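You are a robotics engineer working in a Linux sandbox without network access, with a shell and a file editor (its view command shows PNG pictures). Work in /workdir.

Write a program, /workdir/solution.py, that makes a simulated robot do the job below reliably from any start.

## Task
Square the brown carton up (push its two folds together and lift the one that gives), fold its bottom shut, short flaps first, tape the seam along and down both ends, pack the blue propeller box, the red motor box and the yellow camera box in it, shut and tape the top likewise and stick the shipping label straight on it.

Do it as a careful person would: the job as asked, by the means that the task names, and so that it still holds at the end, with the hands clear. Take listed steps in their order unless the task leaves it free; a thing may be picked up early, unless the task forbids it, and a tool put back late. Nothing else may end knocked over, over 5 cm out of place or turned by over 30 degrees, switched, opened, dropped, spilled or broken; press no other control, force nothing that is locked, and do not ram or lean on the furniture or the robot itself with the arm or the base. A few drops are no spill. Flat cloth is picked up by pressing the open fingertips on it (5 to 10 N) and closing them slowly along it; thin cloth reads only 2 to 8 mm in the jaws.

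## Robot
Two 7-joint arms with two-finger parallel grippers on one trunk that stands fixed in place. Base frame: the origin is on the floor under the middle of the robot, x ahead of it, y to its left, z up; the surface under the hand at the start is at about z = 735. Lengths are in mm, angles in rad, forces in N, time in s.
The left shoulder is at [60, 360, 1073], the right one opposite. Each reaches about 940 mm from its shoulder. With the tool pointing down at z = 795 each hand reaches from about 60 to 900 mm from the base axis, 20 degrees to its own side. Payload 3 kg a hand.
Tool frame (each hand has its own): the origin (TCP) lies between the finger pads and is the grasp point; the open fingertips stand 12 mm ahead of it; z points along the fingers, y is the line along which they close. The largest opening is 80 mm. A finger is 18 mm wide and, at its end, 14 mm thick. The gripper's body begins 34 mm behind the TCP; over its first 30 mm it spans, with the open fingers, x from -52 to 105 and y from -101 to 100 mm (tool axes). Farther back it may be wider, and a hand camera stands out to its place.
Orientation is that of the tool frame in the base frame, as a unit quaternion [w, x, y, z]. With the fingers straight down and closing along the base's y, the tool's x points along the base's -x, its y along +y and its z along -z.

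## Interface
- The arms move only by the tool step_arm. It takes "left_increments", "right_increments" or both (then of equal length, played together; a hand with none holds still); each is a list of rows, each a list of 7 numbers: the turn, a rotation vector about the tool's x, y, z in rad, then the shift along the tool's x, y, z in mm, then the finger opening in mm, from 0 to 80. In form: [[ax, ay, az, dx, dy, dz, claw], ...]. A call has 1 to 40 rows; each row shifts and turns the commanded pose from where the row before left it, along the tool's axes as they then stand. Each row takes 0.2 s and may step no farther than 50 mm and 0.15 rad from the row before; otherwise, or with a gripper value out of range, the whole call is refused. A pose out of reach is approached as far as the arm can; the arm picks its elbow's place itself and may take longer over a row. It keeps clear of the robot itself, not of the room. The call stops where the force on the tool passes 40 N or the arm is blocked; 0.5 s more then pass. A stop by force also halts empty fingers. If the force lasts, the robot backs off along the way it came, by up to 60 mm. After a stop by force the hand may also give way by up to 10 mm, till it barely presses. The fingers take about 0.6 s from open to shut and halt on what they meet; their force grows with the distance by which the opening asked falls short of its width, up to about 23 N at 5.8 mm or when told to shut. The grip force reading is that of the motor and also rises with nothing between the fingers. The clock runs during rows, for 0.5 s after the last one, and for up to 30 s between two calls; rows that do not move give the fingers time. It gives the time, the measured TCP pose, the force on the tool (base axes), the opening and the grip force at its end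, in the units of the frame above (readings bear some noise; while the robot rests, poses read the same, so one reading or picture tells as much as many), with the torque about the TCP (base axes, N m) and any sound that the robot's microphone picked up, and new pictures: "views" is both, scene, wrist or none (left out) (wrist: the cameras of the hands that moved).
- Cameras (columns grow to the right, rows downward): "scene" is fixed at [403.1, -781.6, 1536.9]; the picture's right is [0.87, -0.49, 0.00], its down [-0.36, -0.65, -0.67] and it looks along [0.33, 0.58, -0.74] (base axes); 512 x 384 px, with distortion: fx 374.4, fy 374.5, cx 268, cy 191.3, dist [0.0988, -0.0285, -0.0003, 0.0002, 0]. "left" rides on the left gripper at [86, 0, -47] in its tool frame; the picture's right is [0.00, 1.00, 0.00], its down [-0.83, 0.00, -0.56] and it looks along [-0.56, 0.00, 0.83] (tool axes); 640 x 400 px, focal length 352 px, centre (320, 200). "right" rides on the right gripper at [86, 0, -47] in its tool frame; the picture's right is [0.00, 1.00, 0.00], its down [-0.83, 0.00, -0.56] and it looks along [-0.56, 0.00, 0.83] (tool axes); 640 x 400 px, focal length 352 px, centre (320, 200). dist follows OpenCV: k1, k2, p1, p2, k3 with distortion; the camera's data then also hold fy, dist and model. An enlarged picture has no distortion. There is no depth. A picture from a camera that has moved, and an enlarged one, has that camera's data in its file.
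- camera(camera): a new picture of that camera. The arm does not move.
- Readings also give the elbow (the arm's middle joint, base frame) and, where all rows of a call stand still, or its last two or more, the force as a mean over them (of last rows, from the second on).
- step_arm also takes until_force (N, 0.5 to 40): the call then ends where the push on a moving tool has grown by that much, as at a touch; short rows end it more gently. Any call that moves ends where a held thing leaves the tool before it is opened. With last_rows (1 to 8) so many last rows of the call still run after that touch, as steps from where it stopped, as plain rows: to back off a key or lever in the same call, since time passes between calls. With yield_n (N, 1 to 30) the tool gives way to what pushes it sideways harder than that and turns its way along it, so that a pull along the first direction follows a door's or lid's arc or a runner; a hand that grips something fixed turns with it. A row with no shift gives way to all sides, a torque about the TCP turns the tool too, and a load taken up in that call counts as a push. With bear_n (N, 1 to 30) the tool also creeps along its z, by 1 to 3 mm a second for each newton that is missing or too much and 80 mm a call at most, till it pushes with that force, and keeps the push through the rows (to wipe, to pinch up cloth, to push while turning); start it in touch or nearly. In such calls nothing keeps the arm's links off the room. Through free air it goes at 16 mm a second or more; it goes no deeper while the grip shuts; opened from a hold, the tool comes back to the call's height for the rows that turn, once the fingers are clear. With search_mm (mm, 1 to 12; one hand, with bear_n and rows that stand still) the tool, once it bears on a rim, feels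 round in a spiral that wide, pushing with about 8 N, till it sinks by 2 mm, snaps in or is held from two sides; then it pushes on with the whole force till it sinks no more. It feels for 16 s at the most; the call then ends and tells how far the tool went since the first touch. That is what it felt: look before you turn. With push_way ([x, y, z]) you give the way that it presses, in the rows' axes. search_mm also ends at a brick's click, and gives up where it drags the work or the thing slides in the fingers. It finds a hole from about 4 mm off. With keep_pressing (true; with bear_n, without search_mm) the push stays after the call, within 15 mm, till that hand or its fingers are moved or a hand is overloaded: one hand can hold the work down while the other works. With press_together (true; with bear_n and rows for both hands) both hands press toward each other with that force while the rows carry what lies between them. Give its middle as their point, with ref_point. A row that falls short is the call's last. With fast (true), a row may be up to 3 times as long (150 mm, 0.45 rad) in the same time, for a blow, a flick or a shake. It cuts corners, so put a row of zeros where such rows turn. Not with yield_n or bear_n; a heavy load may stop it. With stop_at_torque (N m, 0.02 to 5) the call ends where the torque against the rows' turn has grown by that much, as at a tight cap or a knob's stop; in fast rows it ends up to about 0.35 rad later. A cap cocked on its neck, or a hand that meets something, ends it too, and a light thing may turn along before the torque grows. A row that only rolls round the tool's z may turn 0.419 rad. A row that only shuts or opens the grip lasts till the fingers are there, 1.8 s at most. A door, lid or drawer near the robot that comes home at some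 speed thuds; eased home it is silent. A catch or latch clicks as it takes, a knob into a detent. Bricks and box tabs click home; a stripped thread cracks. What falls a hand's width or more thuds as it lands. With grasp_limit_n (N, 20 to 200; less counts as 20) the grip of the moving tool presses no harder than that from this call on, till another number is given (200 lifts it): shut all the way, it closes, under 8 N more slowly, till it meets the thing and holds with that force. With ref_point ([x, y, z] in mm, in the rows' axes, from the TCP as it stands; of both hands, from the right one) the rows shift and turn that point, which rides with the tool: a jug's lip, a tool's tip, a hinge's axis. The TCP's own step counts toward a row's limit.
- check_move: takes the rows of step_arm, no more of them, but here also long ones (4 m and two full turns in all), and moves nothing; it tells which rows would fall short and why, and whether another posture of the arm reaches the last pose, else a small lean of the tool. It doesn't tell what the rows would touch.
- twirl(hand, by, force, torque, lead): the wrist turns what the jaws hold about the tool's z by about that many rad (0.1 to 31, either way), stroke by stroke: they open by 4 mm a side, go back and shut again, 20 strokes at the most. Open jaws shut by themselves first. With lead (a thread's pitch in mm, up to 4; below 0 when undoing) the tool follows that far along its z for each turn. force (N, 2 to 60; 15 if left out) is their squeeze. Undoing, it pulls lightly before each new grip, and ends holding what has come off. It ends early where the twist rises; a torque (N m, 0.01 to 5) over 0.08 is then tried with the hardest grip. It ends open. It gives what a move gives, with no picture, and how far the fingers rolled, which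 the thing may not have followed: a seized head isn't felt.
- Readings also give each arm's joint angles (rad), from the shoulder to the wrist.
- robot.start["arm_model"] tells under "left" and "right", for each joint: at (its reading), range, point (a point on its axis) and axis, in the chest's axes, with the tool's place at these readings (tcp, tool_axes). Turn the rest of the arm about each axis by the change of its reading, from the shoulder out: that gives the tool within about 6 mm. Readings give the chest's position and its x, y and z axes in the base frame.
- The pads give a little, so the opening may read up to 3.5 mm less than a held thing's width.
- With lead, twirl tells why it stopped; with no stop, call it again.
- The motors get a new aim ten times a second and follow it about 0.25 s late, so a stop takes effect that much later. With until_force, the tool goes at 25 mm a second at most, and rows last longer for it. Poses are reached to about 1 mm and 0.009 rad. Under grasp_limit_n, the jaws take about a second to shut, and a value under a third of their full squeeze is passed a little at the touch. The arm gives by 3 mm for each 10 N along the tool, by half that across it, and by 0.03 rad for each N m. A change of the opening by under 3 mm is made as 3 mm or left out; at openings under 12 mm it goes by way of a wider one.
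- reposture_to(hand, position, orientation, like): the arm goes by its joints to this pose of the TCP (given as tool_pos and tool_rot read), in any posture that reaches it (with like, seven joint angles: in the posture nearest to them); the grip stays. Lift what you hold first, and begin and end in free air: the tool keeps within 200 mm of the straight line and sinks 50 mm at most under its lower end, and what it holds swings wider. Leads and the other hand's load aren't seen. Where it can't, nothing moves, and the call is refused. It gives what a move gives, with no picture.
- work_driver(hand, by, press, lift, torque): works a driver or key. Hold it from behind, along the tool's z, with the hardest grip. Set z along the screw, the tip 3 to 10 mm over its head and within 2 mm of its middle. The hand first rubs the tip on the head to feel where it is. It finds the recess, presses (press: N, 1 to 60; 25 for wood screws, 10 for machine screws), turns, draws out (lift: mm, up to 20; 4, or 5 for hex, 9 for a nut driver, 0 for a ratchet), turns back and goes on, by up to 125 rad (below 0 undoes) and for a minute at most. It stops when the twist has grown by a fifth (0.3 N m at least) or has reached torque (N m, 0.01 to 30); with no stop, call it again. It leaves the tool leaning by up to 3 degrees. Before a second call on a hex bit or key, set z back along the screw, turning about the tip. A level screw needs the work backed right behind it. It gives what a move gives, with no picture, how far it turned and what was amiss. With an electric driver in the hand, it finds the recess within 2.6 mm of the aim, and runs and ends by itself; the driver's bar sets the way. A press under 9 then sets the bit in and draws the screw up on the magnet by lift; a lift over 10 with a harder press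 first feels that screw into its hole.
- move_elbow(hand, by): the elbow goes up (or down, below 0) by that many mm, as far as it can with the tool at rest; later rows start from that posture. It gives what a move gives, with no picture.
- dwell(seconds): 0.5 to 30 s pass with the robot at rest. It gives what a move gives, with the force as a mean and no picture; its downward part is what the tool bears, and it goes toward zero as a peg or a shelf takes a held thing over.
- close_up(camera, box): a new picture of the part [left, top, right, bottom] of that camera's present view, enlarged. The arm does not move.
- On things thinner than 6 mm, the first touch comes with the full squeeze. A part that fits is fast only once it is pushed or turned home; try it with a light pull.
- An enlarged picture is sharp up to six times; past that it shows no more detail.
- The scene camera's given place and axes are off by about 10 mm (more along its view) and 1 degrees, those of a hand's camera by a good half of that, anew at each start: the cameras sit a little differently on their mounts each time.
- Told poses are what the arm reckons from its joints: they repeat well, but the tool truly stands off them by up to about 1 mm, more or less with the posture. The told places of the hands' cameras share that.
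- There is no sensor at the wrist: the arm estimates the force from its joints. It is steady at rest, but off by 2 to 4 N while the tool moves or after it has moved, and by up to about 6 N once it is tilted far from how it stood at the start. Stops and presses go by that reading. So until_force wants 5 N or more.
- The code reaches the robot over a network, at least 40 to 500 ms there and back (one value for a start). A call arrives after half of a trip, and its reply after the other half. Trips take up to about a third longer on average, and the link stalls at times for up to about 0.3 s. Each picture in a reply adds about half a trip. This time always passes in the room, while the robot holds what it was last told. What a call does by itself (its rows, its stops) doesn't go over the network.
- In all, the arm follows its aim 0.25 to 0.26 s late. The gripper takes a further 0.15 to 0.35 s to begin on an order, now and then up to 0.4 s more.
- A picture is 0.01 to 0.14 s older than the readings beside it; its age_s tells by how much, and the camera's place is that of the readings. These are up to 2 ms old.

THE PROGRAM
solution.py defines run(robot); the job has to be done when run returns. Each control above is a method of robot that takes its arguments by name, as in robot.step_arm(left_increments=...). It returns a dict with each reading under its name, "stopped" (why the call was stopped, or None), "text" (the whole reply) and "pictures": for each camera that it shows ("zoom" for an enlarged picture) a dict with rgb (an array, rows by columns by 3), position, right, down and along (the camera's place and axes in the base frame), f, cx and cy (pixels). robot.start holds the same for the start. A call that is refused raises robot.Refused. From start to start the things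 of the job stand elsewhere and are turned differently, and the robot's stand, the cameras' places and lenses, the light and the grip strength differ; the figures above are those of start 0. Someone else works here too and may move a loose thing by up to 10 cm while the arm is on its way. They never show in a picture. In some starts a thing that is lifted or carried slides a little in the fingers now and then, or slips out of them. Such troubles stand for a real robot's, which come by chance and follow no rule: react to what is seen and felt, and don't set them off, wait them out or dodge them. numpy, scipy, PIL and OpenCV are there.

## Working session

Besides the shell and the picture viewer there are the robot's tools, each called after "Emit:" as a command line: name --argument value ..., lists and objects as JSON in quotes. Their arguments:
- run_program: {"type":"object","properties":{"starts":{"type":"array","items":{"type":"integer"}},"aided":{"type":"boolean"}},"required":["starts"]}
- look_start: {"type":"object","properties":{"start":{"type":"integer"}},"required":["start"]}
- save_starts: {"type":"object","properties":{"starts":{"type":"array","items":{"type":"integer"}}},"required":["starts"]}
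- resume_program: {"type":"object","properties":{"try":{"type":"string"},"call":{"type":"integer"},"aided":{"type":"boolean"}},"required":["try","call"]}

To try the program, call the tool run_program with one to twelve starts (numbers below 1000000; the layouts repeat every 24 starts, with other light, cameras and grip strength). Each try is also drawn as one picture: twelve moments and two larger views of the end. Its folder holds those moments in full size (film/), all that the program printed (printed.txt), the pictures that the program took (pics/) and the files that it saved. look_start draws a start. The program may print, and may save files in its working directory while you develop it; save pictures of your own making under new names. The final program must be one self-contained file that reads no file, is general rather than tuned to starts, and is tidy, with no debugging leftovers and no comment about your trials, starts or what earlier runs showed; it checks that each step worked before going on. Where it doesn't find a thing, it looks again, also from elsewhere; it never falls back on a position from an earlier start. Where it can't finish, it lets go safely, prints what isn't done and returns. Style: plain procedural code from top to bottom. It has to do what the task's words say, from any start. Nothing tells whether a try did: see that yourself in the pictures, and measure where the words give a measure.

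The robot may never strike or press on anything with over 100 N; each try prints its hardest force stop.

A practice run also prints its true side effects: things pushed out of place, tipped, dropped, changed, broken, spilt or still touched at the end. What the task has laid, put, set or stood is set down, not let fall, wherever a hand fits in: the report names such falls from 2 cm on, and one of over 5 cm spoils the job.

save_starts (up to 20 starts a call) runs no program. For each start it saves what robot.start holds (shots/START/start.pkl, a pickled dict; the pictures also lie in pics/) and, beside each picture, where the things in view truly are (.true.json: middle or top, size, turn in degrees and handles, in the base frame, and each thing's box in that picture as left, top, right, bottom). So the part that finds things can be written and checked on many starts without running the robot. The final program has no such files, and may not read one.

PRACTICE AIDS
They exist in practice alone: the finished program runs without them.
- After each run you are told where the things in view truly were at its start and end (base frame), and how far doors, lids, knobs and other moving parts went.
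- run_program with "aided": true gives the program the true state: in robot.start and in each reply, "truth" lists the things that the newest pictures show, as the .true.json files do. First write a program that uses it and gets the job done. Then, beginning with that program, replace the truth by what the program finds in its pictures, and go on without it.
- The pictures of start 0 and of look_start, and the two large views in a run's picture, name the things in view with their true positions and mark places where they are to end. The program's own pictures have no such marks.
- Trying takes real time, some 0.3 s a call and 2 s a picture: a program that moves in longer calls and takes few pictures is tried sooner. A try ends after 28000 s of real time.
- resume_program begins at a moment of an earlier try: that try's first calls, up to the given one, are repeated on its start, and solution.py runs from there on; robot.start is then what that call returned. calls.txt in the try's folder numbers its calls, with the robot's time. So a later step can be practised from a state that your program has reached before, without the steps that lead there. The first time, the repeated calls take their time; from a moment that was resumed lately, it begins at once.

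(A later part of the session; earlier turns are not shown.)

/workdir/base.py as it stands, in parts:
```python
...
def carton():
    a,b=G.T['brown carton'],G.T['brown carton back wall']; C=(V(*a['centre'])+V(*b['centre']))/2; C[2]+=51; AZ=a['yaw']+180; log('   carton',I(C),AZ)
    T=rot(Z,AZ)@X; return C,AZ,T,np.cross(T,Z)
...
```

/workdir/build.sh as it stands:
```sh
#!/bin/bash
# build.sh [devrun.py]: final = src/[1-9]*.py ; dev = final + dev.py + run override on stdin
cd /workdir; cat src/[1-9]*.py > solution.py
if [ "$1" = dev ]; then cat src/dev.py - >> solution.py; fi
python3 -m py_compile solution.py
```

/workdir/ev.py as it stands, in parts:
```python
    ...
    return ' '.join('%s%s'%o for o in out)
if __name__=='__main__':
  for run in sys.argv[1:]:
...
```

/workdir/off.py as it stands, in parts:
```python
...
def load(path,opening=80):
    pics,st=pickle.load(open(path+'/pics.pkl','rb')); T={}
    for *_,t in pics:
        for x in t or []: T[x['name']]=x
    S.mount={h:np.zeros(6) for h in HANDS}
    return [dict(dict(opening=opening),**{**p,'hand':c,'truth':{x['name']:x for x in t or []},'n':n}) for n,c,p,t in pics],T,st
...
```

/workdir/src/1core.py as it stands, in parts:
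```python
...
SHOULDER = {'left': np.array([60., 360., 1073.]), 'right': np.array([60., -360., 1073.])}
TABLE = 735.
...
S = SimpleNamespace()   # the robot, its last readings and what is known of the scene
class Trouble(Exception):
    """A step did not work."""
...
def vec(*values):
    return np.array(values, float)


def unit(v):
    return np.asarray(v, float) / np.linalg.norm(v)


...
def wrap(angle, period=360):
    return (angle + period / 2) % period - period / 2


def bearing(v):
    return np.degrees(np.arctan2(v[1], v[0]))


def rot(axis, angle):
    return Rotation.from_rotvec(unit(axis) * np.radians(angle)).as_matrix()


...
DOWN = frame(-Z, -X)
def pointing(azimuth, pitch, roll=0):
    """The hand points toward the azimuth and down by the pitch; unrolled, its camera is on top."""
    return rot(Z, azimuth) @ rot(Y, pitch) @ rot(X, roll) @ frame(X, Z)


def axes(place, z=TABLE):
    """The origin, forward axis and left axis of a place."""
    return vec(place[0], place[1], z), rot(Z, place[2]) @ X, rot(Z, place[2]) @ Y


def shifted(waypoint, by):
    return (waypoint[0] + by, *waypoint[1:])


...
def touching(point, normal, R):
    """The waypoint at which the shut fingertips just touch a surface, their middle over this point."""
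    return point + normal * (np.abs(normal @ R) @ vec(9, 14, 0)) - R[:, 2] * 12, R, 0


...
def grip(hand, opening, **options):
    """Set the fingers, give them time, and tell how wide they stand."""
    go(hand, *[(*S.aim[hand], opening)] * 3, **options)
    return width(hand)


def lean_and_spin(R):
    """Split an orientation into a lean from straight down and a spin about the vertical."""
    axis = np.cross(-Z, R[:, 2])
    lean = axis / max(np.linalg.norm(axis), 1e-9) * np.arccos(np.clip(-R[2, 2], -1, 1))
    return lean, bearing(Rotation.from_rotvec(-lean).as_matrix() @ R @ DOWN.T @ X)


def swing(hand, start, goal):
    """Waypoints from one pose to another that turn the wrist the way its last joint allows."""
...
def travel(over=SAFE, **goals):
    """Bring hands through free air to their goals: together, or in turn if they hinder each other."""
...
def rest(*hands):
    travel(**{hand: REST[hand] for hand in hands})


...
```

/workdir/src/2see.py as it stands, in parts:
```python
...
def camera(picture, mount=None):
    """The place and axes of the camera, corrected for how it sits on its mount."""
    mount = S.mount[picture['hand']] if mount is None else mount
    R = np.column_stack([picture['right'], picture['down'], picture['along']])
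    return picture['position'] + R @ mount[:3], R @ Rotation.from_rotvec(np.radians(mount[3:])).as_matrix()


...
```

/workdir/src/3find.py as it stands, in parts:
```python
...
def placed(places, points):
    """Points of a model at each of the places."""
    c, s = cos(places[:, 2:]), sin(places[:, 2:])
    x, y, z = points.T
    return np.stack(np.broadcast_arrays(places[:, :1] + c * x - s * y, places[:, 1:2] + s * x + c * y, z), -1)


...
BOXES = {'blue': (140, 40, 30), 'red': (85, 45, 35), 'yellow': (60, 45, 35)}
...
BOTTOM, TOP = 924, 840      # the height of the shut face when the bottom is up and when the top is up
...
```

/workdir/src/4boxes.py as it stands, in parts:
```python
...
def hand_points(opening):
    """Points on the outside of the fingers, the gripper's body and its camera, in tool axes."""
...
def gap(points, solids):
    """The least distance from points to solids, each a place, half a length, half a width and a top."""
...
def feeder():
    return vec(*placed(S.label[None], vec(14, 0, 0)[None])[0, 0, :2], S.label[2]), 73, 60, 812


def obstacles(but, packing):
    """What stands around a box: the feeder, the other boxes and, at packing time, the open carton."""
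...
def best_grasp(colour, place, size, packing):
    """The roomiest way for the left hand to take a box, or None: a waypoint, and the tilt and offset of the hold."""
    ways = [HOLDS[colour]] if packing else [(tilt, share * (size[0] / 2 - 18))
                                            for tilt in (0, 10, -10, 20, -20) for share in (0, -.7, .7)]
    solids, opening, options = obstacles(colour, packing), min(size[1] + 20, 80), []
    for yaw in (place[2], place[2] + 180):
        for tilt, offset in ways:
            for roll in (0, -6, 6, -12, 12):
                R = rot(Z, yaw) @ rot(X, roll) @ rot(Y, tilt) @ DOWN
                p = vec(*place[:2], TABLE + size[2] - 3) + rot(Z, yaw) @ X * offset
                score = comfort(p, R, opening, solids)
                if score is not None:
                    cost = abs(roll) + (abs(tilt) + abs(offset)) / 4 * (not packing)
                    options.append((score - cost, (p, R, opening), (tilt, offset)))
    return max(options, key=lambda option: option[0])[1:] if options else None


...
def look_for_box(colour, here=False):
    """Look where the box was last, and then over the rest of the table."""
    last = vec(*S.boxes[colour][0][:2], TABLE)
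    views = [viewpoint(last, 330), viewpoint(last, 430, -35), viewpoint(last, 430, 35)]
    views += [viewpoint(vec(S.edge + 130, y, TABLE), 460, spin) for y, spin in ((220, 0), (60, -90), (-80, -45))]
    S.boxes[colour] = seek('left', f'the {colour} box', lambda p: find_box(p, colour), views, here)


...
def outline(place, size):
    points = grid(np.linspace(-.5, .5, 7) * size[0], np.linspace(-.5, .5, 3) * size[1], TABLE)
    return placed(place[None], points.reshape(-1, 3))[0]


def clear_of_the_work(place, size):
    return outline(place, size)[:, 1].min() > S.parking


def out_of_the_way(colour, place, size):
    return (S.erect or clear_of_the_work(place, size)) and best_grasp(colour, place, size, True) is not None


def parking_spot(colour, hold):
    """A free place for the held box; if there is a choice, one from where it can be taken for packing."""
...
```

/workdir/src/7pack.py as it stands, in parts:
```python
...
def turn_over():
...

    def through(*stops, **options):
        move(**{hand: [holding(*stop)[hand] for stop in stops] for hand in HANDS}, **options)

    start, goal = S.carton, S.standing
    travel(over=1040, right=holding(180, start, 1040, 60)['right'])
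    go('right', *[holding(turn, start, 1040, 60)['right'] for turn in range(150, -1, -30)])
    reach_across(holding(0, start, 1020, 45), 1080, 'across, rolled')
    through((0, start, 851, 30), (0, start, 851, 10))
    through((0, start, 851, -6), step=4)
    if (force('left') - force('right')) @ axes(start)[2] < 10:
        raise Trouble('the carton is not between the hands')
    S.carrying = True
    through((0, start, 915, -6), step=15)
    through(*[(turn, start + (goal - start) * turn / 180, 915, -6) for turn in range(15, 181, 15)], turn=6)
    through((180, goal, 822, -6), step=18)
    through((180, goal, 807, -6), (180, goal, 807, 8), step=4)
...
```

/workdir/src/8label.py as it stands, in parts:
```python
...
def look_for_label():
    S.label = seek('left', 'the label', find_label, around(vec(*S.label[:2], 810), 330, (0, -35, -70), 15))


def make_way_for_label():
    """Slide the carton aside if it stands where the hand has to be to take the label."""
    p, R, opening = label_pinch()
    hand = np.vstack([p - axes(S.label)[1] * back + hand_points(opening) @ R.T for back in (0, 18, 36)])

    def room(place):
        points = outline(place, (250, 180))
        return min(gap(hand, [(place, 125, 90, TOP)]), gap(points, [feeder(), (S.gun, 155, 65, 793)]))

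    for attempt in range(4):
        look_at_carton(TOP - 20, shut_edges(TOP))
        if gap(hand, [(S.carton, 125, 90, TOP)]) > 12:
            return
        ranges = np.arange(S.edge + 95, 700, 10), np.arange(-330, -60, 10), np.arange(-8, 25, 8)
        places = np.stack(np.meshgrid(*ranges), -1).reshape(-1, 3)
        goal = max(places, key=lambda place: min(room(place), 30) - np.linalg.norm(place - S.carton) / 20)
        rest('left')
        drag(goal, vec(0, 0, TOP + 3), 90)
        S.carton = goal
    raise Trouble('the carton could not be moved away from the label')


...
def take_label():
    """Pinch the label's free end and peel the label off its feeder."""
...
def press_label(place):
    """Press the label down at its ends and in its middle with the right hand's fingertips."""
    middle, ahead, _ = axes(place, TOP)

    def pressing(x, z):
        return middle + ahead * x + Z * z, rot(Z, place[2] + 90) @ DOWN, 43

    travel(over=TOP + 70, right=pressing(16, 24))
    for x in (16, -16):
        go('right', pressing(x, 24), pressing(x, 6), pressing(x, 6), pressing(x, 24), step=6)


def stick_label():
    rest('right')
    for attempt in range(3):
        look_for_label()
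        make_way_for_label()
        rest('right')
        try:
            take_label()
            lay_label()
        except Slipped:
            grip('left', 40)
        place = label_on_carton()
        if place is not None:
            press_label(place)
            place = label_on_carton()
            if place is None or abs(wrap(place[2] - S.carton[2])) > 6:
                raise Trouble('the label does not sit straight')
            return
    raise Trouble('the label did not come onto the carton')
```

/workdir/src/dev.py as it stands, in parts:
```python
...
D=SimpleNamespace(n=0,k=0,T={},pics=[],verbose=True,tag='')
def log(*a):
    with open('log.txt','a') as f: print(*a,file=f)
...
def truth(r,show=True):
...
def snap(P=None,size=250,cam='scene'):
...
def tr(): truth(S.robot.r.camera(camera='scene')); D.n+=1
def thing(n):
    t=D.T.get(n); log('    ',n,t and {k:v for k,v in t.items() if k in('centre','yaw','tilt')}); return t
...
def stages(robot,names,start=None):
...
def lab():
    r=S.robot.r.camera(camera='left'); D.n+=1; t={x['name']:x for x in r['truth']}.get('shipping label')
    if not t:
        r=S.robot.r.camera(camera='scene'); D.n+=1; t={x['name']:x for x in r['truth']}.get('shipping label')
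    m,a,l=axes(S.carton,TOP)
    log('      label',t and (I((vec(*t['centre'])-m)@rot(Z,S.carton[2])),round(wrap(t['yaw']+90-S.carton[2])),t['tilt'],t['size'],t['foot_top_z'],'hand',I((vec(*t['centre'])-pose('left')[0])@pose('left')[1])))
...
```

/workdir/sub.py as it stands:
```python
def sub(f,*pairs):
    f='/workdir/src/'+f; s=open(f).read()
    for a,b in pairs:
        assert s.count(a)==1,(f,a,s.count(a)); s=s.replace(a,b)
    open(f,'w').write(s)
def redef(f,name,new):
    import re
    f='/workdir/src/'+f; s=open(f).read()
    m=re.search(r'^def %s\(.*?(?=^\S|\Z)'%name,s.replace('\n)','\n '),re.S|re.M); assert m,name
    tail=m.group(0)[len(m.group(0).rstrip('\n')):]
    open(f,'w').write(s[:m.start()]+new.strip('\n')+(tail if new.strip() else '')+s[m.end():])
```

View /workdir/v/a.png

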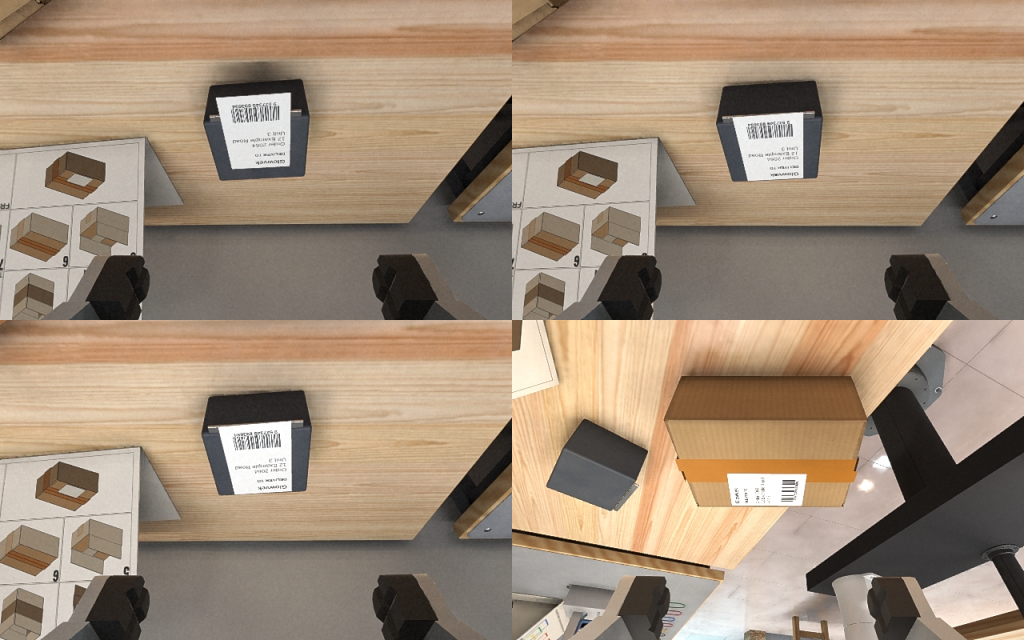

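```bash
cd /workdir; ./build.sh dev <<'E'
def run(robot):
    def f():
        global go
        rest('right'); look_for_label(); make_way_for_label(); rest('right')
        log(D.T['label feeder'])
        old=go
        def g(hand,*ws,**o):
            r=old(hand,*ws,**o); tr(); thing('shipping label'); return r
        go=g
        take_label(); go=old; snap(vec(*S.label[:2],850),120)
    stages(robot,[f],'/workdir/runs/102_start50/mark_tape_top.pkl')
E
```

```text
(no output)
```

Emit:
resume_program --try "102_start50" --call 313 --aided true

```text
start 50: the program ran to its end; ended at 835 s after 23 calls; force stops 1, the hardest at 50 N; side effects: none; picture: runs/103_start50/film.png
truly, at the start (base frame, mm): brown carton middle [644.0, -67.0, 737.0], turned -102.0 degrees; blue propeller box middle [605.0, 216.0, 750.0], turned -162.0 degrees; brown carton inside top [600.0, -58.0, 823.0], turned -102.0 degrees; red motor box middle [745.0, 240.0, 752.0], turned 98.0 degrees; yellow camera box middle [720.0, 127.0, 752.0], turned -100.0 degrees; shipping label middle [827.0, 158.0, 810.0], turned -86.0 degrees; brown carton back wall middle [607.0, -233.0, 747.0], turned to 178.0 degrees (shut 90.0, open 0.0); brown carton back bottom flap middle [516.0, -213.0, 747.0], turned to 0.0 degrees (shut 90.0, open 0.0); brown carton right wall middle [600.0, -268.0, 740.0], turned to 2.0 degrees (shut 90.0, open 0.0); brown carton right bottom flap middle [512.0, -248.0, 740.0], turned to -0.0 degrees (shut 90.0, open 0.0); brown carton front bottom flap middle [552.0, -47.0, 737.0], turned to 0.0 degrees (shut 90.0, open 0.0); brown carton back top flap middle [699.0, -254.0, 747.0], turned to 0.0 degrees (shut 90.0, open 0.0); brown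 carton left wall middle [651.0, -33.0, 744.0], turned to 2.0 degrees (shut 90.0, open 0.0); brown carton left bottom flap middle [564.0, -14.0, 744.0], turned to 0.0 degrees (shut 90.0, open 0.0); brown carton right top flap middle [687.0, -287.0, 740.0], turned to -0.0 degrees (shut 90.0, open 0.0); brown carton front top flap middle [735.0, -88.0, 737.0], turned to 0.0 degrees (shut 90.0, open 0.0)
truly, at the end (base frame, mm): brown carton middle [511.0, -61.0, 787.0], turned 178.0 degrees; shipping label middle [827.0, 158.0, 810.0], turned -86.0 degrees; brown carton back top flap middle [509.0, 83.0, 870.0], turned to 43.0 degrees (shut 90.0, open 0.0); brown carton back wall middle [510.0, 112.0, 787.0], turned to 92.3 degrees (shut 90.0, open 0.0); brown carton right top flap middle [432.0, 29.0, 829.0], turned to 96.3 degrees (shut 90.0, open 0.0); red tape gun middle [701.0, -534.0, 764.0], turned 18.0 degrees; brown carton right wall middle [389.0, 29.0, 787.0], turned to 87.7 degrees (shut 90.0, open 0.0); brown carton front top flap middle [512.0, -28.0, 865.0], turned to 51.0 degrees (shut 90.0, open 0.0); brown carton left top flap middle [589.0, 22.0, 832.0], turned to 92.7 degrees (shut 90.0, open 0.0)
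truly, parts that move: brown carton back wall turns from 90 (shut) to 0 (open) degrees: 178 at the start, 88.6 to 178 on the way, 92.3 at the end; brown carton back bottom flap turns from 90 (shut) to 0 (open) degrees: 0 at the start, -2.8 to 90.3 on the way, 90 at the end; brown carton right wall turns from 90 (shut) to 0 (open) degrees: 2 at the start, 2 to 91.4 on the way, 87.7 at the end; brown carton right bottom flap turns from 90 (shut) to 0 (open) degrees: -0 at the start, -0 to 170.4 on the way, 89.7 at the end; brown carton front bottom flap turns from 90 (shut) to 0 (open) degrees: 0 at the start, 0 to 90.3 on the way, 90 at the end; brown carton back top flap turns from 90 (shut) to 0 (open) degrees: 0 at the start, -96.4 to 90.4 on the way, 43 at the end; brown carton left wall turns from 90 (shut) to 0 (open) degrees: 2 at the start, 2 to 91.4 on the way, 87.7 at the end; brown carton left bottom flap turns from 90 (shut) to 0 (open) degrees: 0 at the start, 0 to 172 on the way, 89.7 at the end
```

```bash
cd /workdir; grep -v "^ *T" runs/103_start50/log.txt | sed 's/  */ /g' | cut -c1-200 | tail -22
```

```text
#314 r(520,-517,1118) e(0,3,28) F(0,-3,-1) g80 
#315 r(520,-519,1089) e(0,1,-1) F(0,0,-1) g80 
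#316 l(693,156,1028) e(1,-2,6) F(1,1,-2) g80 
#317 l(693,158,1023) e(0,0,1) F(2,0,-2) g80 
#319 r(672,-285,1081) e(1,0,-1) F(0,-1,-4) g80 
#321 r(578,-300,1081) e(1,-1,-1) F(1,-1,-3) g80 
#323 r(430,-190,1081) e(1,0,-1) F(0,0,-3) g80 
#325 r(707,-362,1166) e(2,-1,-1) F(1,-2,0) g80 
#326 r(704,-361,1168) e(-1,1,0) F(1,-2,-1) g80 
#328 r(567,-382,1169) e(-1,0,1) F(0,-2,-1) g80 
#330 r(351,-223,1168) e(-1,1,1) F(2,-1,-2) g80 
FAIL Trouble('the carton was not found') [('f', 1914), ('make_way_for_label', 1562), ('look_at_carton', 1885), ('look_at_carton', 1122), ('seek', 674)]
 q [-0. 0.3 0.35 1.9 -0.27 0.73 0.5 ] [-0.44 -1.19 0.57 2.63 0.67 1.41 -0.58]
 snap s01
letting go
#333 l(693,158,1024) e(0,0,0) F(1,2,-2) g80 r(351,-223,1168) e(0,0,0) F(1,-1,-2) g80 
#334 l(674,158,1090) e(0,0,-1) F(2,1,-3) g80 r(335,-231,1236) e(0,0,0) F(0,-1,-4) g80 
#335 l(420,299,1088) e(0,-1,-2) F(1,2,-1) g80 r(519,-521,1090) e(-1,-1,0) F(-1,-2,-3) g80 
#336 l(420,300,1090) e(0,0,0) F(0,1,0) g80 
```

```bash
cd /workdir; cat > /tmp/a.py <<'E'
exec(open('/workdir/off.py').read())
P,T,st=load('runs/102_start45'); vars(S).update(st)
print(S.boxes,S.carton,S.edge,S.end,S.label,T['label feeder'])
colour='blue'
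(place, size), solids = S.boxes[colour], obstacles(colour, False)
for way in [rot(Z, angle) @ X * length for angle in range(0, 360, 30) for length in (70, 100)]:
    path = np.vstack([outline(place + way * share, size) for share in (.3, .6, 1)])
    print(way.round(),[round(gap(path,[s])) for s in solids],best_grasp(colour, place + way * .7, size, False) is not None)
top = vec(*place[:2], TABLE + size[2]); outward = np.cross(Z, unit((top - SHOULDER['left']) * (1, 1, 0)))
for lean in (0,12):
    print([round(gap(touching(top,Z,R)[0]-Z*5+hand_points(0)@R.T,solids)) for R in [rot(outward, -lean) @ rot(Z, spin) @ DOWN for spin in range(-180, 180, 15)]])
E
python3 /tmp/a.py | sed 's/  */ /g;s/array//g' | cut -c1-600; cat kin.py | head -40
```

```text
{'blue': (([559.06, 120.54, 15.69]), (140, 40, 30)), 'red': (([719.65, 269.15, 90.04]), (85, 45, 35)), 'yellow': (([538.34, 299.06, 0.29]), (60, 45, 35))} [ 578.4 -116.81 -24.18] 459.29999999999995 347.0 [755.67 34.57 0. ] {'name': 'label feeder', 'centre': [781.0, 35.0, 772.0], 'size': [120.0, 118.0, 75.0], 'yaw': -90.0, 'tilt': 0, 'foot_top_z': [735.0, 810.0]}
[70. 0. 0.] [26, 68, 134, 8, 70] True
[100. 0. 0.] [16, 68, 136, 4, 73] True
[61. 35. 0.] [55, 36, 111, 20, 80] True
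[87. 50. 0.] [56, 18, 103, 20, 86] True
[35. 61. 0.] [70, 42, 79, 28, 86] True
[50. 87. 0.] [72, 21, 58, 34, 94] True
[ 0. 70. 0.] [80, 73, 61, 33, 89] True
[ 0. 100. 0.] [85, 66, 32, 41, 98] True
[-35. 61. 0.] [87, 100, 60, 35, 87] True
[-50. 87. 0.] [95, 100, 31, 42, 95] True
[-61. 35. 0.] [91, 110, 83, 27, 81] True
[-87. 50. 0.] [99, 115, 68, 34, 88] True
[-70. 0. 0.] [90, 119, 118, 18, 72] False
[-100. 0. 0.] [98, 126, 118, 23, 75] True
[-61. -35. 0.] [84, 123, 133, 0, 49] False
[-87. -50. 0.] [91, 132, 136, -1, 43] False
[-35. -61. 0.] [76, 122, 143, -19, 21] False
[-50. -87. 0.] [80, 131, 149, -34, 5] False
[ -0. -70. 0.] [65, 117, 148, -34, 2] False
[ -0. -100. 0.] [65, 124, 157, -56, -16] False
[ 35. -61. 0.] [30, 108, 148, -36, 19] False
[ 50. -87. 0.] [15, 112, 157, -53, 2] False
[ 61. -35. 0.] [4, 97, 143, -17, 53] False
[ 87. -50. 0.] [-22, 97, 149, -20, 50] False
[-35, -40, -25, -4, -3, -2, -4, 0, 1, -4, -21, -45, -35, -40, -25, -3, -19, -45, -47, -49, -30, -6, -21, -45]
[-34, -40, -24, -3, -3, 2, -4, 0, 7, 0, -11, -35, -34, -40, -24, -3, -7, -33, -47, -49, -30, -6, -11, -35]
import pickle,numpy as np
from scipy.spatial.transform import Rotation as Rot
M=pickle.load(open('/workdir/shots/0/start.pkl','rb'))['arm_model']; CH=np.array([0,0,1073.])
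def rodr(a,t):
    K=np.array([[0,-a[2],a[1]],[a[2],0,-a[0]],[-a[1],a[0],0]]); return np.eye(3)+np.sin(t)*K+(1-np.cos(t))*K@K
A={h:{k:np.array(v,float) for k,v in m.items()} for h,m in M.items()}
def fk(h,q):
    m=A[h]; R=np.eye(3); t=CH.copy(); P=[];AX=[]
    for i in range(7):
        a=m['axis'][i]/np.linalg.norm(m['axis'][i]); p=m['point'][i]; P.append(R@p+t); AX.append(R@a)
        Q=rodr(a,q[i]-m['at'][i]); t=t+R@(p-Q@p); R=R@Q
    return R@m['tcp']+t,R@m['tool_axes'].T,np.array(P),np.array(AX)
def ik(h,p,R,q0,it=80,ref=None,marg=0.05):
    q=np.array(q0,float); lo,hi=A[h]['range'].T; lo=lo+marg; hi=hi-marg
    for k in range(it):
        t,Rr,P,AX=fk(h,q); e=np.r_[(p-t)/300,Rot.from_matrix(R@Rr.T).as_rotvec()]
        J=np.vstack([np.cross(AX,t-P).T/300,AX.T]); Ji=J.T@np.linalg.inv(J@J.T+2e-3*np.eye(6))
        d=Ji@e
        if ref is not None and k<it-15: d+=(np.eye(7)-Ji@J)@(ref-q)*.2
        elif np.linalg.norm(e)<1e-3: break
        d*=min(1,.4/np.abs(d).max()); q=np.clip(q+d,lo,hi)
    return q,np.linalg.norm(e)
def margin(h,q):
    lo,hi=A[h]['range'].T; return np.minimum(q-lo,hi-q).min()
def sols(h,p,R,n=30,seed=0):
    r=np.random.default_rng(seed); lo,hi=A[h]['range'].T; out=[]; ref=np.array([0,0,0,1.9,0,1.2,-.7])
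    for i in range(n):
        q,e=ik(h,np.array(p,float),R,r.uniform(lo,hi)*[.5,.5,.5,1,1,1,1],ref=ref)
        if e<3e-3 and all(np.abs(q-o).max()>.4 for o in out): out.append(q)
    return out
```

```bash
cd /workdir; cp src/4boxes.py /tmp/4boxes_old.py; python3 - <<'E'
from sub import *
redef('4boxes.py','comfort','''def stretch(hand, p, R):
    """How far an arm is stretched in a pose, up to the wrist, which stands 88 mm off the tool's axis."""
    x, y, z = (p - SHOULDER[hand]) @ R
    return np.hypot(z - 207, np.hypot(x, y) - 88)


def comfort(p, R, opening, solids):
    """How well the left hand fits among solids and reaches a pose; None if it does not."""
    points, far = p + hand_points(opening) @ R.T, stretch('left', p, R)
    room = min(gap(points, solids), points[:, 2].min() - TABLE + 2)
    twist = wrap(lean_and_spin(R)[1] - bearing(p - SHOULDER['left']) + 45)
    if room > 4 and far < 705 and abs(twist) < 135:
        return min(room, 14) - abs(twist) / 20 - max(far - 660, 0) / 3
''')
sub('4boxes.py',("for tilt in (0, 10, -10, 20, -20) for share in (0, -.7, .7)]","for tilt in (0, 10, -10, 20, -20, 32, 45) for share in (0, -.7, .7)]"))
redef('4boxes.py','clear_of_the_work','''def clear_of_the_work(place, size):
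    """Whether a box is clear of the carton, and of the left hand's camera when the carton is turned over."""
    points = outline(place, size)
    return points[:, 1].min() > S.parking and gap(points, [(S.standing, 45, 250, 800)]) > 0
''')
redef('4boxes.py','nudge','''def best_nudge(colour):
    """A waypoint that presses the shut fingertips on a box and the way to draw it from there, or None."""
    (place, size), solids = S.boxes[colour], obstacles(colour, False)
    top, ahead, _ = axes(place, TABLE + size[2])
    leans = [np.eye(3)] + [rot(rot(Z, angle) @ X, 15) for angle in range(0, 360, 45)]
    presses = [shifted(touching(top + ahead * share * (size[0] - 30), Z, lean @ rot(Z, spin) @ DOWN), -Z * 5)
               for share in (0, -.25, .25, -.5, .5) for lean in leans for spin in range(0, 360, 15)]
    rated = [(score - np.linalg.norm(press[0] - top) / 8, press) for press in presses
             if (score := comfort(*press, solids)) is not None]
    options = []
    for way in [rot(Z, angle) @ X * length for angle in range(0, 360, 30) for length in (40, 70, 100)]:
        path = np.vstack([outline(place + way * share, size) for share in (.3, .6, 1)])
        room = gap(path, solids) - min(gap(outline(place, size), solids) - 4, 0)
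        if (room > 3 and path[:, 0].min() > S.edge + 10 and path[:, 1].max() < S.end - 10
                and best_grasp(colour, place + way * .7, size, False)):
            for score, press in sorted(rated, key=lambda rating: -rating[0])[:20]:
                if all(comfort(*shifted(press, way * share), solids) is not None for share in (.5, 1)):
                    options.append((score + min(room, 15) - np.linalg.norm(way) / 10, press, way))
                    break
    return max(options, key=lambda option: option[0])[1:] if options else None


def nudge(colour):
    """Draw a box that the hand cannot get round to where it can."""
    look_for_box(colour)
    plan = best_nudge(colour)
    if plan is None:
        raise Trouble(f'the {colour} box is out of reach')
    press, way = plan
    travel(over=S.clear, left=shifted(press, Z * 25))
    go('left', press, shifted(press, way), shifted(press, way + Z * 25), step=7)
    look_for_box(colour)
''')
sub('7pack.py',("through((0, start, 851, 30), (0, start, 851, 10))","through((0, start, 890, 22), (0, start, 851, 12))"))
E
cat > mc.py <<'E'
exec(open('/workdir/off.py').read())
import os,collections,multiprocessing as mp
def states(mark):
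    out={}
    for f in sorted(glob.glob('/workdir/runs/09[068]_*/%s'%mark)+glob.glob('/workdir/runs/1[0-9][0-9]_*/%s'%mark)):
        out[int(f.split('start')[1].split('/')[0])%24]=f
    return out
def job(a):
    mark,L,f=a; st=pickle.load(open(f,'rb'))[0]; res=[]
    for c in list(st['boxes']):
        for ang in range(0,360,45):
            vars(S).update(st); S.boxes=dict(st['boxes'])
            if S.erect:
                for o in list(BOXES)[:list(BOXES).index(c)]: S.boxes.pop(o)
            place,size=S.boxes[c]; place=place+rot(Z,ang)@X*90; pts=outline(place,size)
            hard=[s for s in obstacles(c,False) if s[2]!=158]
            if not S.erect: hard.append((placed(S.carton[None],vec(0,-85,0)[None])[0,0]*(1,1,0)+Z*S.carton[2],137,202,750))
            if gap(pts,hard)<8 or pts[:,0].min()<S.edge+5 or pts[:,1].max()>S.end-5: continue
            S.boxes[c]=(place,size); k='ok'
            if not out_of_the_way(c,place,size):
                g=best_grasp(c,place,size,False); k='grasp'
                if g is None:
                    n=best_nudge(c); k='nudge' if n else 'STUCK'
                elif not out_of_the_way(c,parking_spot(c,g[1]),size): k='NOSPOT'
                elif abs(g[1][0])>20: k='steep'
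            res.append((mark[5:9],L,c,ang,k,place.round()))
    return res
if __name__=='__main__':
    J=[(m,L,f) for m in('mark_survey.pkl','mark_open_top.pkl') for L,f in states(m).items()]
    R=sum(mp.Pool(os.cpu_count()).map(job,J,1),[])
    print(len(J),collections.Counter((r[0],r[4]) for r in R))
    for r in R:
        if r[4].isupper(): print(*r)
E
nproc; time OMP_NUM_THREADS=1 OPENBLAS_NUM_THREADS=1 timeout 550 python3 mc.py | sed 's/  */ /g'
```

```text
2
46 Counter({('open', 'ok'): 217, ('surv', 'ok'): 116, ('surv', 'grasp'): 86, ('open', 'grasp'): 28, ('open', 'nudge'): 16, ('surv', 'nudge'): 9, ('open', 'STUCK'): 5, ('surv', 'steep'): 2, ('surv', 'STUCK'): 2, ('open', 'steep'): 2})
surv 3 yellow 0 STUCK [921. 205. -57.]
surv 18 blue 0 STUCK [846. -66. 4.]
open 12 red 225 STUCK [566. 72. 0.]
open 12 red 270 STUCK [629. 45. 0.]
open 15 red 270 STUCK [610. 60. -90.]
open 5 red 270 STUCK [630. 61. 80.]
open 9 blue 270 STUCK [635. 70. 1.]
real	1m46.558s
user	3m26.162s
sys	0m0.120s
```

```bash
cd /workdir; python3 - <<'E'
from sub import *
sub('8label.py',('''def make_way_for_label():''','''def draw_label_to(goal):
    """Press the fingertips on the label and slide it along its feeder."""
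    def pressing(place, z):
        middle, ahead, _ = axes(place, 810 + z)
        return *touching(middle - ahead * 25, Z, rot(Z, place[2]) @ rot(Y, -14) @ DOWN)[:2], 30

    travel(over=TOP + 90, left=pressing(S.label, 25))
    go('left', pressing(S.label, 5), step=10)
    go('left', pressing(S.label, -2.5), pressing(goal, -2.5), pressing(goal, 15), step=3)
    look_for_label()


def make_way_for_label():'''),
('''        go('right', pressing(x, 24), pressing(x, 6), pressing(x, 6), pressing(x, 24), step=6)
''','''        go('right', pressing(x, 24), pressing(x, 14), step=10)
        with suppress(Blocked):
            go('right', pressing(x, 7), pressing(x, 7), step=2)
        go('right', pressing(x, 24), step=10)
'''),
('''    rest('right')
    for attempt in range(3):
        look_for_label()
        make_way_for_label()
''','''    rest('right')
    look_for_label()
    offered = S.label
    for attempt in range(3):
        if (S.label - offered)[:2] @ axes(offered)[1][:2] > 5:      # its free end no longer stands out far enough
            draw_label_to(offered)
        make_way_for_label()
'''),
('''                raise Trouble('the label does not sit straight')
            return
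''','''                raise Trouble('the label does not sit straight')
            return
        look_for_label()
'''))
E
./build.sh dev <<'E'
def run(robot):
    def f():
        rest('right'); look_for_label(); home=S.label; lab(); thing('shipping label'); thing('label feeder')
        draw_label_to(home+axes(home)[1]*23); lab(); thing('shipping label'); thing('label feeder')
        draw_label_to(home); lab(); thing('shipping label'); thing('label feeder')
    stages(robot,['survey',f])
E
```

```text
(no output)
```

Emit:
run_program --starts '[43,27]' --aided true

```text
start 43: the program ran to its end; ended at 44 s after 22 calls; force stops 1, the hardest at 40 N; side effects: none; picture: runs/104_start43/film.png
truly, at the start (base frame, mm): brown carton middle [684.0, -137.0, 737.0], turned -121.0 degrees; blue propeller box middle [490.0, 69.0, 750.0], turned 89.0 degrees; brown carton inside top [646.0, -114.0, 823.0], turned -121.0 degrees; red motor box middle [598.0, 295.0, 752.0], turned -165.0 degrees; yellow camera box middle [572.0, 103.0, 752.0], turned -160.0 degrees; shipping label middle [752.0, 120.0, 810.0], turned -97.0 degrees; brown carton back bottom flap middle [515.0, -233.0, 747.0], turned to 0.0 degrees (shut 90.0, open 0.0); brown carton back wall middle [596.0, -282.0, 747.0], turned to 178.0 degrees (shut 90.0, open 0.0); brown carton front bottom flap middle [604.0, -88.0, 737.0], turned to 0.0 degrees (shut 90.0, open 0.0); brown carton left bottom flap middle [625.0, -60.0, 744.0], turned to 0.0 degrees (shut 90.0, open 0.0); brown carton left wall middle [702.0, -107.0, 744.0], turned to 2.0 degrees (shut 90.0, open 0.0); brown carton back top flap middle [676.0, -331.0, 747.0], turned to 0.0 degrees (shut 90.0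, open 0.0); label feeder middle [778.0, 117.0, 772.0], turned -97.0 degrees; brown carton front top flap middle [764.0, -186.0, 737.0], turned to 0.0 degrees (shut 90.0, open 0.0); brown carton left top flap middle [779.0, -154.0, 744.0], turned to 0.0 degrees (shut 90.0, open 0.0); red tape gun middle [670.0, -484.0, 764.0], turned 8.0 degrees
truly, at the end (base frame, mm): brown carton middle [684.0, -137.0, 737.0], turned -121.0 degrees; blue propeller box middle [490.0, 69.0, 750.0], turned 89.0 degrees; brown carton inside top [646.0, -114.0, 823.0], turned -121.0 degrees; red motor box middle [598.0, 295.0, 752.0], turned -165.0 degrees; yellow camera box middle [572.0, 103.0, 752.0], turned -160.0 degrees; shipping label middle [752.0, 120.0, 810.0], turned -97.0 degrees; red tape gun middle [670.0, -484.0, 764.0], turned 8.0 degrees; brown carton right top flap middle [654.0, -359.0, 740.0], turned to -0.0 degrees (shut 90.0, open 0.0); brown carton right wall middle [577.0, -312.0, 740.0], turned to 2.0 degrees (shut 90.0, open 0.0); brown carton back top flap middle [676.0, -331.0, 747.0], turned to 0.0 degrees (shut 90.0, open 0.0); brown carton back wall middle [596.0, -282.0, 747.0], turned to 178.0 degrees (shut 90.0, open 0.0); brown carton right bottom flap middle [500.0, -265.0, 740.0], turned to -0.0 degrees (shut 90.0, open 0.0); brown carton back bottom flap middle [515.0, -233.0, 747.0], turned to 0.0 degrees (shut 90.0, open 0.0)
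truly, parts that move: brown carton back bottom flap turns from 90 (shut) to 0 (open) degrees: 0 at the start, 0 to 0 on the way, 0 at the end; brown carton back wall turns from 90 (shut) to 0 (open) degrees: 178 at the start, 178 to 178 on the way, 178 at the end; brown carton front bottom flap turns from 90 (shut) to 0 (open) degrees: 0 at the start, 0 to 0 on the way, 0 at the end; brown carton left bottom flap turns from 90 (shut) to 0 (open) degrees: 0 at the start, 0 to 0 on the way, 0 at the end; brown carton left wall turns from 90 (shut) to 0 (open) degrees: 2 at the start, 2 to 2 on the way, 2 at the end; brown carton back top flap turns from 90 (shut) to 0 (open) degrees: 0 at the start, 0 to 0 on the way, 0 at the end; brown carton front top flap turns from 90 (shut) to 0 (open) degrees: 0 at the start, 0 to 0 on the way, 0 at the end; brown carton left top flap turns from 90 (shut) to 0 (open) degrees: 0 at the start, 0 to 0 on the way, 0 at the end

start 27: the program ran to its end; ended at 45 s after 24 calls; force stops 0; side effects: none; picture: runs/104_start27/film.png
truly, at the start (base frame, mm): brown carton middle [714.0, -214.0, 737.0], turned -76.0 degrees; blue propeller box middle [715.0, 295.0, 750.0], turned -14.0 degrees; brown carton inside top [671.0, -225.0, 823.0], turned -76.0 degrees; red motor box middle [731.0, 94.0, 752.0], turned -92.0 degrees; yellow camera box middle [832.0, 205.0, 752.0], turned 123.0 degrees; shipping label middle [905.0, 75.0, 810.0], turned -80.0 degrees; brown carton left bottom flap middle [618.0, -203.0, 744.0], turned to 0.0 degrees (shut 90.0, open 0.0); brown carton front bottom flap middle [623.0, -238.0, 737.0], turned to 0.0 degrees (shut 90.0, open 0.0); brown carton back bottom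 flap middle [666.0, -402.0, 747.0], turned to 0.0 degrees (shut 90.0, open 0.0); brown carton left wall middle [705.0, -180.0, 744.0], turned to 2.0 degrees (shut 90.0, open 0.0); brown carton right bottom flap middle [678.0, -435.0, 740.0], turned to -0.0 degrees (shut 90.0, open 0.0); brown carton back wall middle [757.0, -379.0, 747.0], turned to 178.0 degrees (shut 90.0, open 0.0); brown carton left top flap middle [793.0, -158.0, 744.0], turned to 0.0 degrees (shut 90.0, open 0.0); brown carton front top flap middle [805.0, -191.0, 737.0], turned to 0.0 degrees (shut 90.0, open 0.0); brown carton back top flap middle [847.0, -355.0, 747.0], turned to 0.0 degrees (shut 90.0, open 0.0)
truly, at the end (base frame, mm): blue propeller box middle [715.0, 295.0, 750.0], turned -14.0 degrees; brown carton inside top [671.0, -225.0, 823.0], turned -76.0 degrees; red motor box middle [731.0, 94.0, 752.0], turned -92.0 degrees; yellow camera box middle [832.0, 205.0, 752.0], turned 123.0 degrees; shipping label middle [905.0, 75.0, 810.0], turned -80.0 degrees; label feeder middle [930.0, 79.0, 772.0], turned -80.0 degrees; brown carton back bottom flap middle [666.0, -402.0, 747.0], turned to 0.0 degrees (shut 90.0, open 0.0); brown carton left top flap middle [793.0, -158.0, 744.0], turned to 0.0 degrees (shut 90.0, open 0.0); brown carton right bottom flap middle [678.0, -435.0, 740.0], turned to -0.0 degrees (shut 90.0, open 0.0); brown carton front top flap middle [805.0, -191.0, 737.0], turned to 0.0 degrees (shut 90.0, open 0.0); brown carton left wall middle [705.0, -180.0, 744.0], turned to 2.0 degrees (shut 90.0, open 0.0); brown carton back wall middle [757.0, -379.0, 747.0], turned to 178.0 degrees (shut 90.0, open 0.0)
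truly, parts that move: brown carton left bottom flap turns from 90 (shut) to 0 (open) degrees: 0 at the start, 0 to 0 on the way, 0 at the end; brown carton front bottom flap turns from 90 (shut) to 0 (open) degrees: 0 at the start, 0 to 0 on the way, 0 at the end; brown carton back bottom flap turns from 90 (shut) to 0 (open) degrees: 0 at the start, 0 to 0 on the way, 0 at the end; brown carton left wall turns from 90 (shut) to 0 (open) degrees: 2 at the start, 2 to 2 on the way, 2 at the end; brown carton right bottom flap turns from 90 (shut) to 0 (open) degrees: -0 at the start, -0 to -0 on the way, -0 at the end; brown carton back wall turns from 90 (shut) to 0 (open) degrees: 178 at the start, 178 to 178 on the way, 178 at the end; brown carton left top flap turns from 90 (shut) to 0 (open) degrees: 0 at the start, 0 to 0 on the way, 0 at the end; brown carton front top flap turns from 90 (shut) to 0 (open) degrees: 0 at the start, 0 to 0 on the way, 0 at the end
```

```bash
cd /workdir; for s in 43 27; do tail -n +7 runs/104_start$s/log.txt | grep -v "^ *T\|  label (" | sed 's/  */ /g' | cut -c1-150; done
```

```text
edge 462 end 447.0 blue (489,69,-91) [-0.6 0.1 0.1] red (598,294,15) [ 0.1 -0.9 0.3] yellow (572,102,19) [ 0.3 -0.6 -1.2] label [-0.4 -0.1 0.4] gun (6
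#11 r(520,-520,1091) e(0,0,1) F(-1,0,0) g80 
#12 l(616,120,1024) e(-1,0,2) F(2,-1,-1) g80 
#13 l(617,120,1022) e(1,0,-1) F(1,0,0) g80 
 shipping label {'centre': [752.0, 120.0, 810.0], 'yaw': -97.0, 'tilt': 0}
 label feeder {'centre': [778.0, 117.0, 772.0], 'yaw': -97.0, 'tilt': 0}
#16 l(724,122,849) e(0,0,0) F(0,0,1) g30 
#17 l(724,122,828) e(0,-1,-1) F(0,-1,0) g30 
#18 l(737,120,825) e(-10,0,-14) F(-1,-2,2) g30 stopped in row 10 (left hand): the force on the tool passed its limit at 40 N (the readings are from af
FAIL Blocked('a hand ran into something') [('f', 1952), ('draw_label_to', 1579), ('go', 151), ('move', 145)]
 q [ 0.42 0.75 -0.09 1.7 -0. 0.46 0.26] [ 0.51 -0.28 -0.79 2.23 -0.22 1.12 -0.16]
 snap s01
letting go
#20 l(737,120,825) e(0,0,0) F(-1,-1,0) g50 r(520,-520,1091) e(0,0,0) F(-1,0,1) g80 
#21 l(720,122,892) e(0,0,-1) F(1,-1,0) g50 r(521,-520,1161) e(1,0,0) F(0,0,0) g80 
#22 l(419,300,1089) e(-1,0,-1) F(1,0,-1) g80 r(520,-520,1090) e(0,0,0) F(0,-1,0) g80 
edge 560 end 398.0 blue (715,295,-14) [ 0.2 -0.2 -0.4] red (732,95,88) [ 0.7 0.8 -0.4] yellow (832,205,-57) [0. 0.2 0.2] label [ 1.2 -0.1 -0. ]
#11 r(520,-520,1092) e(0,0,2) F(0,0,2) g80 
#12 r(521,-521,1089) e(1,-1,-1) F(1,-1,2) g80 
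#13 l(771,75,1023) e(1,0,0) F(-2,2,-1) g80 
 shipping label {'centre': [905.0, 75.0, 810.0], 'yaw': -80.0, 'tilt': 0}
 label feeder {'centre': [930.0, 79.0, 772.0], 'yaw': -80.0, 'tilt': 0}
#16 l(857,71,949) e(-22,1,100) F(-2,1,-1) g30 left hand out of reach, approached as far as the arm can: row 5 (row 5: the arm is stretched; short by 2
#17 l(857,71,948) e(-22,1,100) F(-2,1,-1) g30 left hand out of reach, approached as far as the arm can: row 2 (row 2: the arm is stretched; short by 2
FAIL OutOfReach('a pose is out of reach') [('f', 1952), ('draw_label_to', 1577), ('travel', 240), ('arrive', 229), ('go', 151), ('move', 146)]
 q [ 0.39 1.22 -0.06 0.51 -0.07 1.2 0.53] [ 0.32 -0.24 -0.62 2.24 -0.15 1.1 -0.21]
 snap s01
letting go
#19 l(857,71,948) e(0,0,0) F(-2,1,-1) g50 r(520,-520,1089) e(0,0,0) F(1,0,1) g80 
#20 l(840,69,1016) e(1,0,-1) F(-2,1,-2) g50 r(520,-520,1159) e(0,0,0) F(1,0,0) g80 
#21 l(839,69,1053) e(419,-231,-37) F(-2,2,-2) g50 r(520,-520,1159) e(0,0,69) F(0,0,0) g80 left hand out of reach, approached as far as the arm can: ro
#22 l(839,69,1057) e(419,-231,-33) F(-2,1,-1) g80 left hand out of reach, approached as far as the arm can: row 1 (row 1: the arm is stretched; short 
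#23 r(520,-520,1090) e(0,0,0) F(2,0,2) g80 
#24 l(837,69,1060) e(417,-231,-30) F(-1,0,0) g80 left hand out of reach, approached as far as the arm can: row 1 (row 1: the arm is stretched; short b
```

```bash
cd /workdir; python3 - <<'E'
from sub import *
s=open('src/4boxes.py').read(); i=s.index('def stretch('); j=s.index('def comfort('); code=s[i:j]; open('src/4boxes.py','w').write(s[:i]+s[j:])
redef('1core.py','route',code+'''def raised(hand, waypoint, height):
    """The waypoint lifted to a height, and drawn toward the shoulder if it would be out of reach there."""
    p, R = waypoint[:2]
    if p[2] >= height:
        return waypoint
    inward = unit((SHOULDER[hand] - p) * (1, 1, 0))
    back = next((d for d in range(0, 150, 5) if stretch(hand, vec(*p[:2], height) + inward * d, R) < 710), 0)
    return vec(*p[:2], height) + inward * back, *waypoint[1:]


def route(hand, goal, over):
    """Waypoints up to the height 'over', across and down to the goal."""
    up = raised(hand, S.aim[hand], over)
    return [up, *swing(hand, up, raised(hand, goal, over)), goal]
''')
E
./build.sh dev <<'E'
def run(robot):
    def t(): 
        r=S.robot.r.camera(camera='scene'); D.n+=1; truth(r,False); thing('shipping label')
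    def f():
        rest('right'); look_for_label(); home=S.label; t()
        take_label(); t()
        middle,ahead,_=axes(home,810); middle=middle+ahead*23
        def trailing(x, z, pitch, opening=0): return middle + ahead * x + Z * z, pointing(home[2], pitch, -90), opening
        go('left', trailing(-11, 120, 40), trailing(-11, 90, 40), step=20); t()
        go('left', trailing(-13, 75, 42), trailing(-22, 55, 48), trailing(-32, 35, 58), trailing(-38, 27, 65), step=6); t()
        grip('left', 24); t()
        go('left', trailing(-80, 27, 65, 24), step=5); t(); snap(vec(*home[:2],830),110)
        go('left', trailing(-85, 70, 70, 24), trailing(-9, 130, 90, 43), step=15); t()
        look_for_label(); draw_label_to(home); t()
    stages(robot,['survey',f])
E
```

```text
(no output)
```

Emit:
run_program --starts '[40]' --aided true

```text
start 40: the program ran to its end; ended at 70 s after 38 calls; force stops 0; side effects: none; picture: runs/105_start40/film.png
truly, at the start (base frame, mm): brown carton middle [706.0, -152.0, 737.0], turned -94.0 degrees; blue propeller box middle [648.0, 326.0, 750.0], turned -60.0 degrees; brown carton inside top [661.0, -149.0, 823.0], turned -94.0 degrees; red motor box middle [661.0, 101.0, 752.0], turned -20.0 degrees; yellow camera box middle [586.0, 23.0, 752.0], turned 173.0 degrees; shipping label middle [834.0, 176.0, 810.0], turned -93.0 degrees; brown carton back bottom flap middle [600.0, -314.0, 747.0], turned to 0.0 degrees (shut 90.0, open 0.0); brown carton back wall middle [693.0, -321.0, 747.0], turned to 178.0 degrees (shut 90.0, open 0.0); brown carton front bottom flap middle [612.0, -145.0, 737.0], turned to 0.0 degrees (shut 90.0, open 0.0); brown carton left bottom flap middle [619.0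, -110.0, 744.0], turned to 0.0 degrees (shut 90.0, open 0.0); brown carton left wall middle [708.0, -117.0, 744.0], turned to 2.0 degrees (shut 90.0, open 0.0); brown carton back top flap middle [787.0, -328.0, 747.0], turned to 0.0 degrees (shut 90.0, open 0.0); brown carton front top flap middle [799.0, -159.0, 737.0], turned to 0.0 degrees (shut 90.0, open 0.0); brown carton left top flap middle [798.0, -123.0, 744.0], turned to 0.0 degrees (shut 90.0, open 0.0); label feeder middle [860.0, 175.0, 772.0], turned -93.0 degrees
truly, at the end (base frame, mm): brown carton middle [706.0, -152.0, 737.0], turned -94.0 degrees; blue propeller box middle [648.0, 326.0, 750.0], turned -60.0 degrees; brown carton inside top [661.0, -149.0, 823.0], turned -94.0 degrees; red motor box middle [661.0, 101.0, 752.0], turned -20.0 degrees; yellow camera box middle [586.0, 23.0, 752.0], turned 173.0 degrees; shipping label middle [860.0, 175.0, 810.0], turned -93.0 degrees; brown carton right bottom flap middle [601.0, -350.0, 740.0], turned to -0.0 degrees (shut 90.0, open 0.0); brown carton back bottom flap middle [600.0, -314.0, 747.0], turned to 0.0 degrees (shut 90.0, open 0.0); brown carton right wall middle [691.0, -356.0, 740.0], turned to 2.0 degrees (shut 90.0, open 0.0); red tape gun middle [768.0, -534.0, 764.0], turned -15.0 degrees; brown carton back wall middle [693.0, -321.0, 747.0], turned to 178.0 degrees (shut 90.0, open 0.0)
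truly, parts that move: brown carton back bottom flap turns from 90 (shut) to 0 (open) degrees: 0 at the start, 0 to 0 on the way, 0 at the end; brown carton back wall turns from 90 (shut) to 0 (open) degrees: 178 at the start, 178 to 178 on the way, 178 at the end; brown carton front bottom flap turns from 90 (shut) to 0 (open) degrees: 0 at the start, 0 to 0 on the way, 0 at the end; brown carton left bottom flap turns from 90 (shut) to 0 (open) degrees: 0 at the start, 0 to 0 on the way, 0 at the end; brown carton left wall turns from 90 (shut) to 0 (open) degrees: 2 at the start, 2 to 2 on the way, 2 at the end; brown carton back top flap turns from 90 (shut) to 0 (open) degrees: 0 at the start, 0 to 0 on the way, 0 at the end; brown carton front top flap turns from 90 (shut) to 0 (open) degrees: 0 at the start, 0 to 0 on the way, 0 at the end; brown carton left top flap turns from 90 (shut) to 0 (open) degrees: 0 at the start, 0 to 0 on the way, 0 at the end
```

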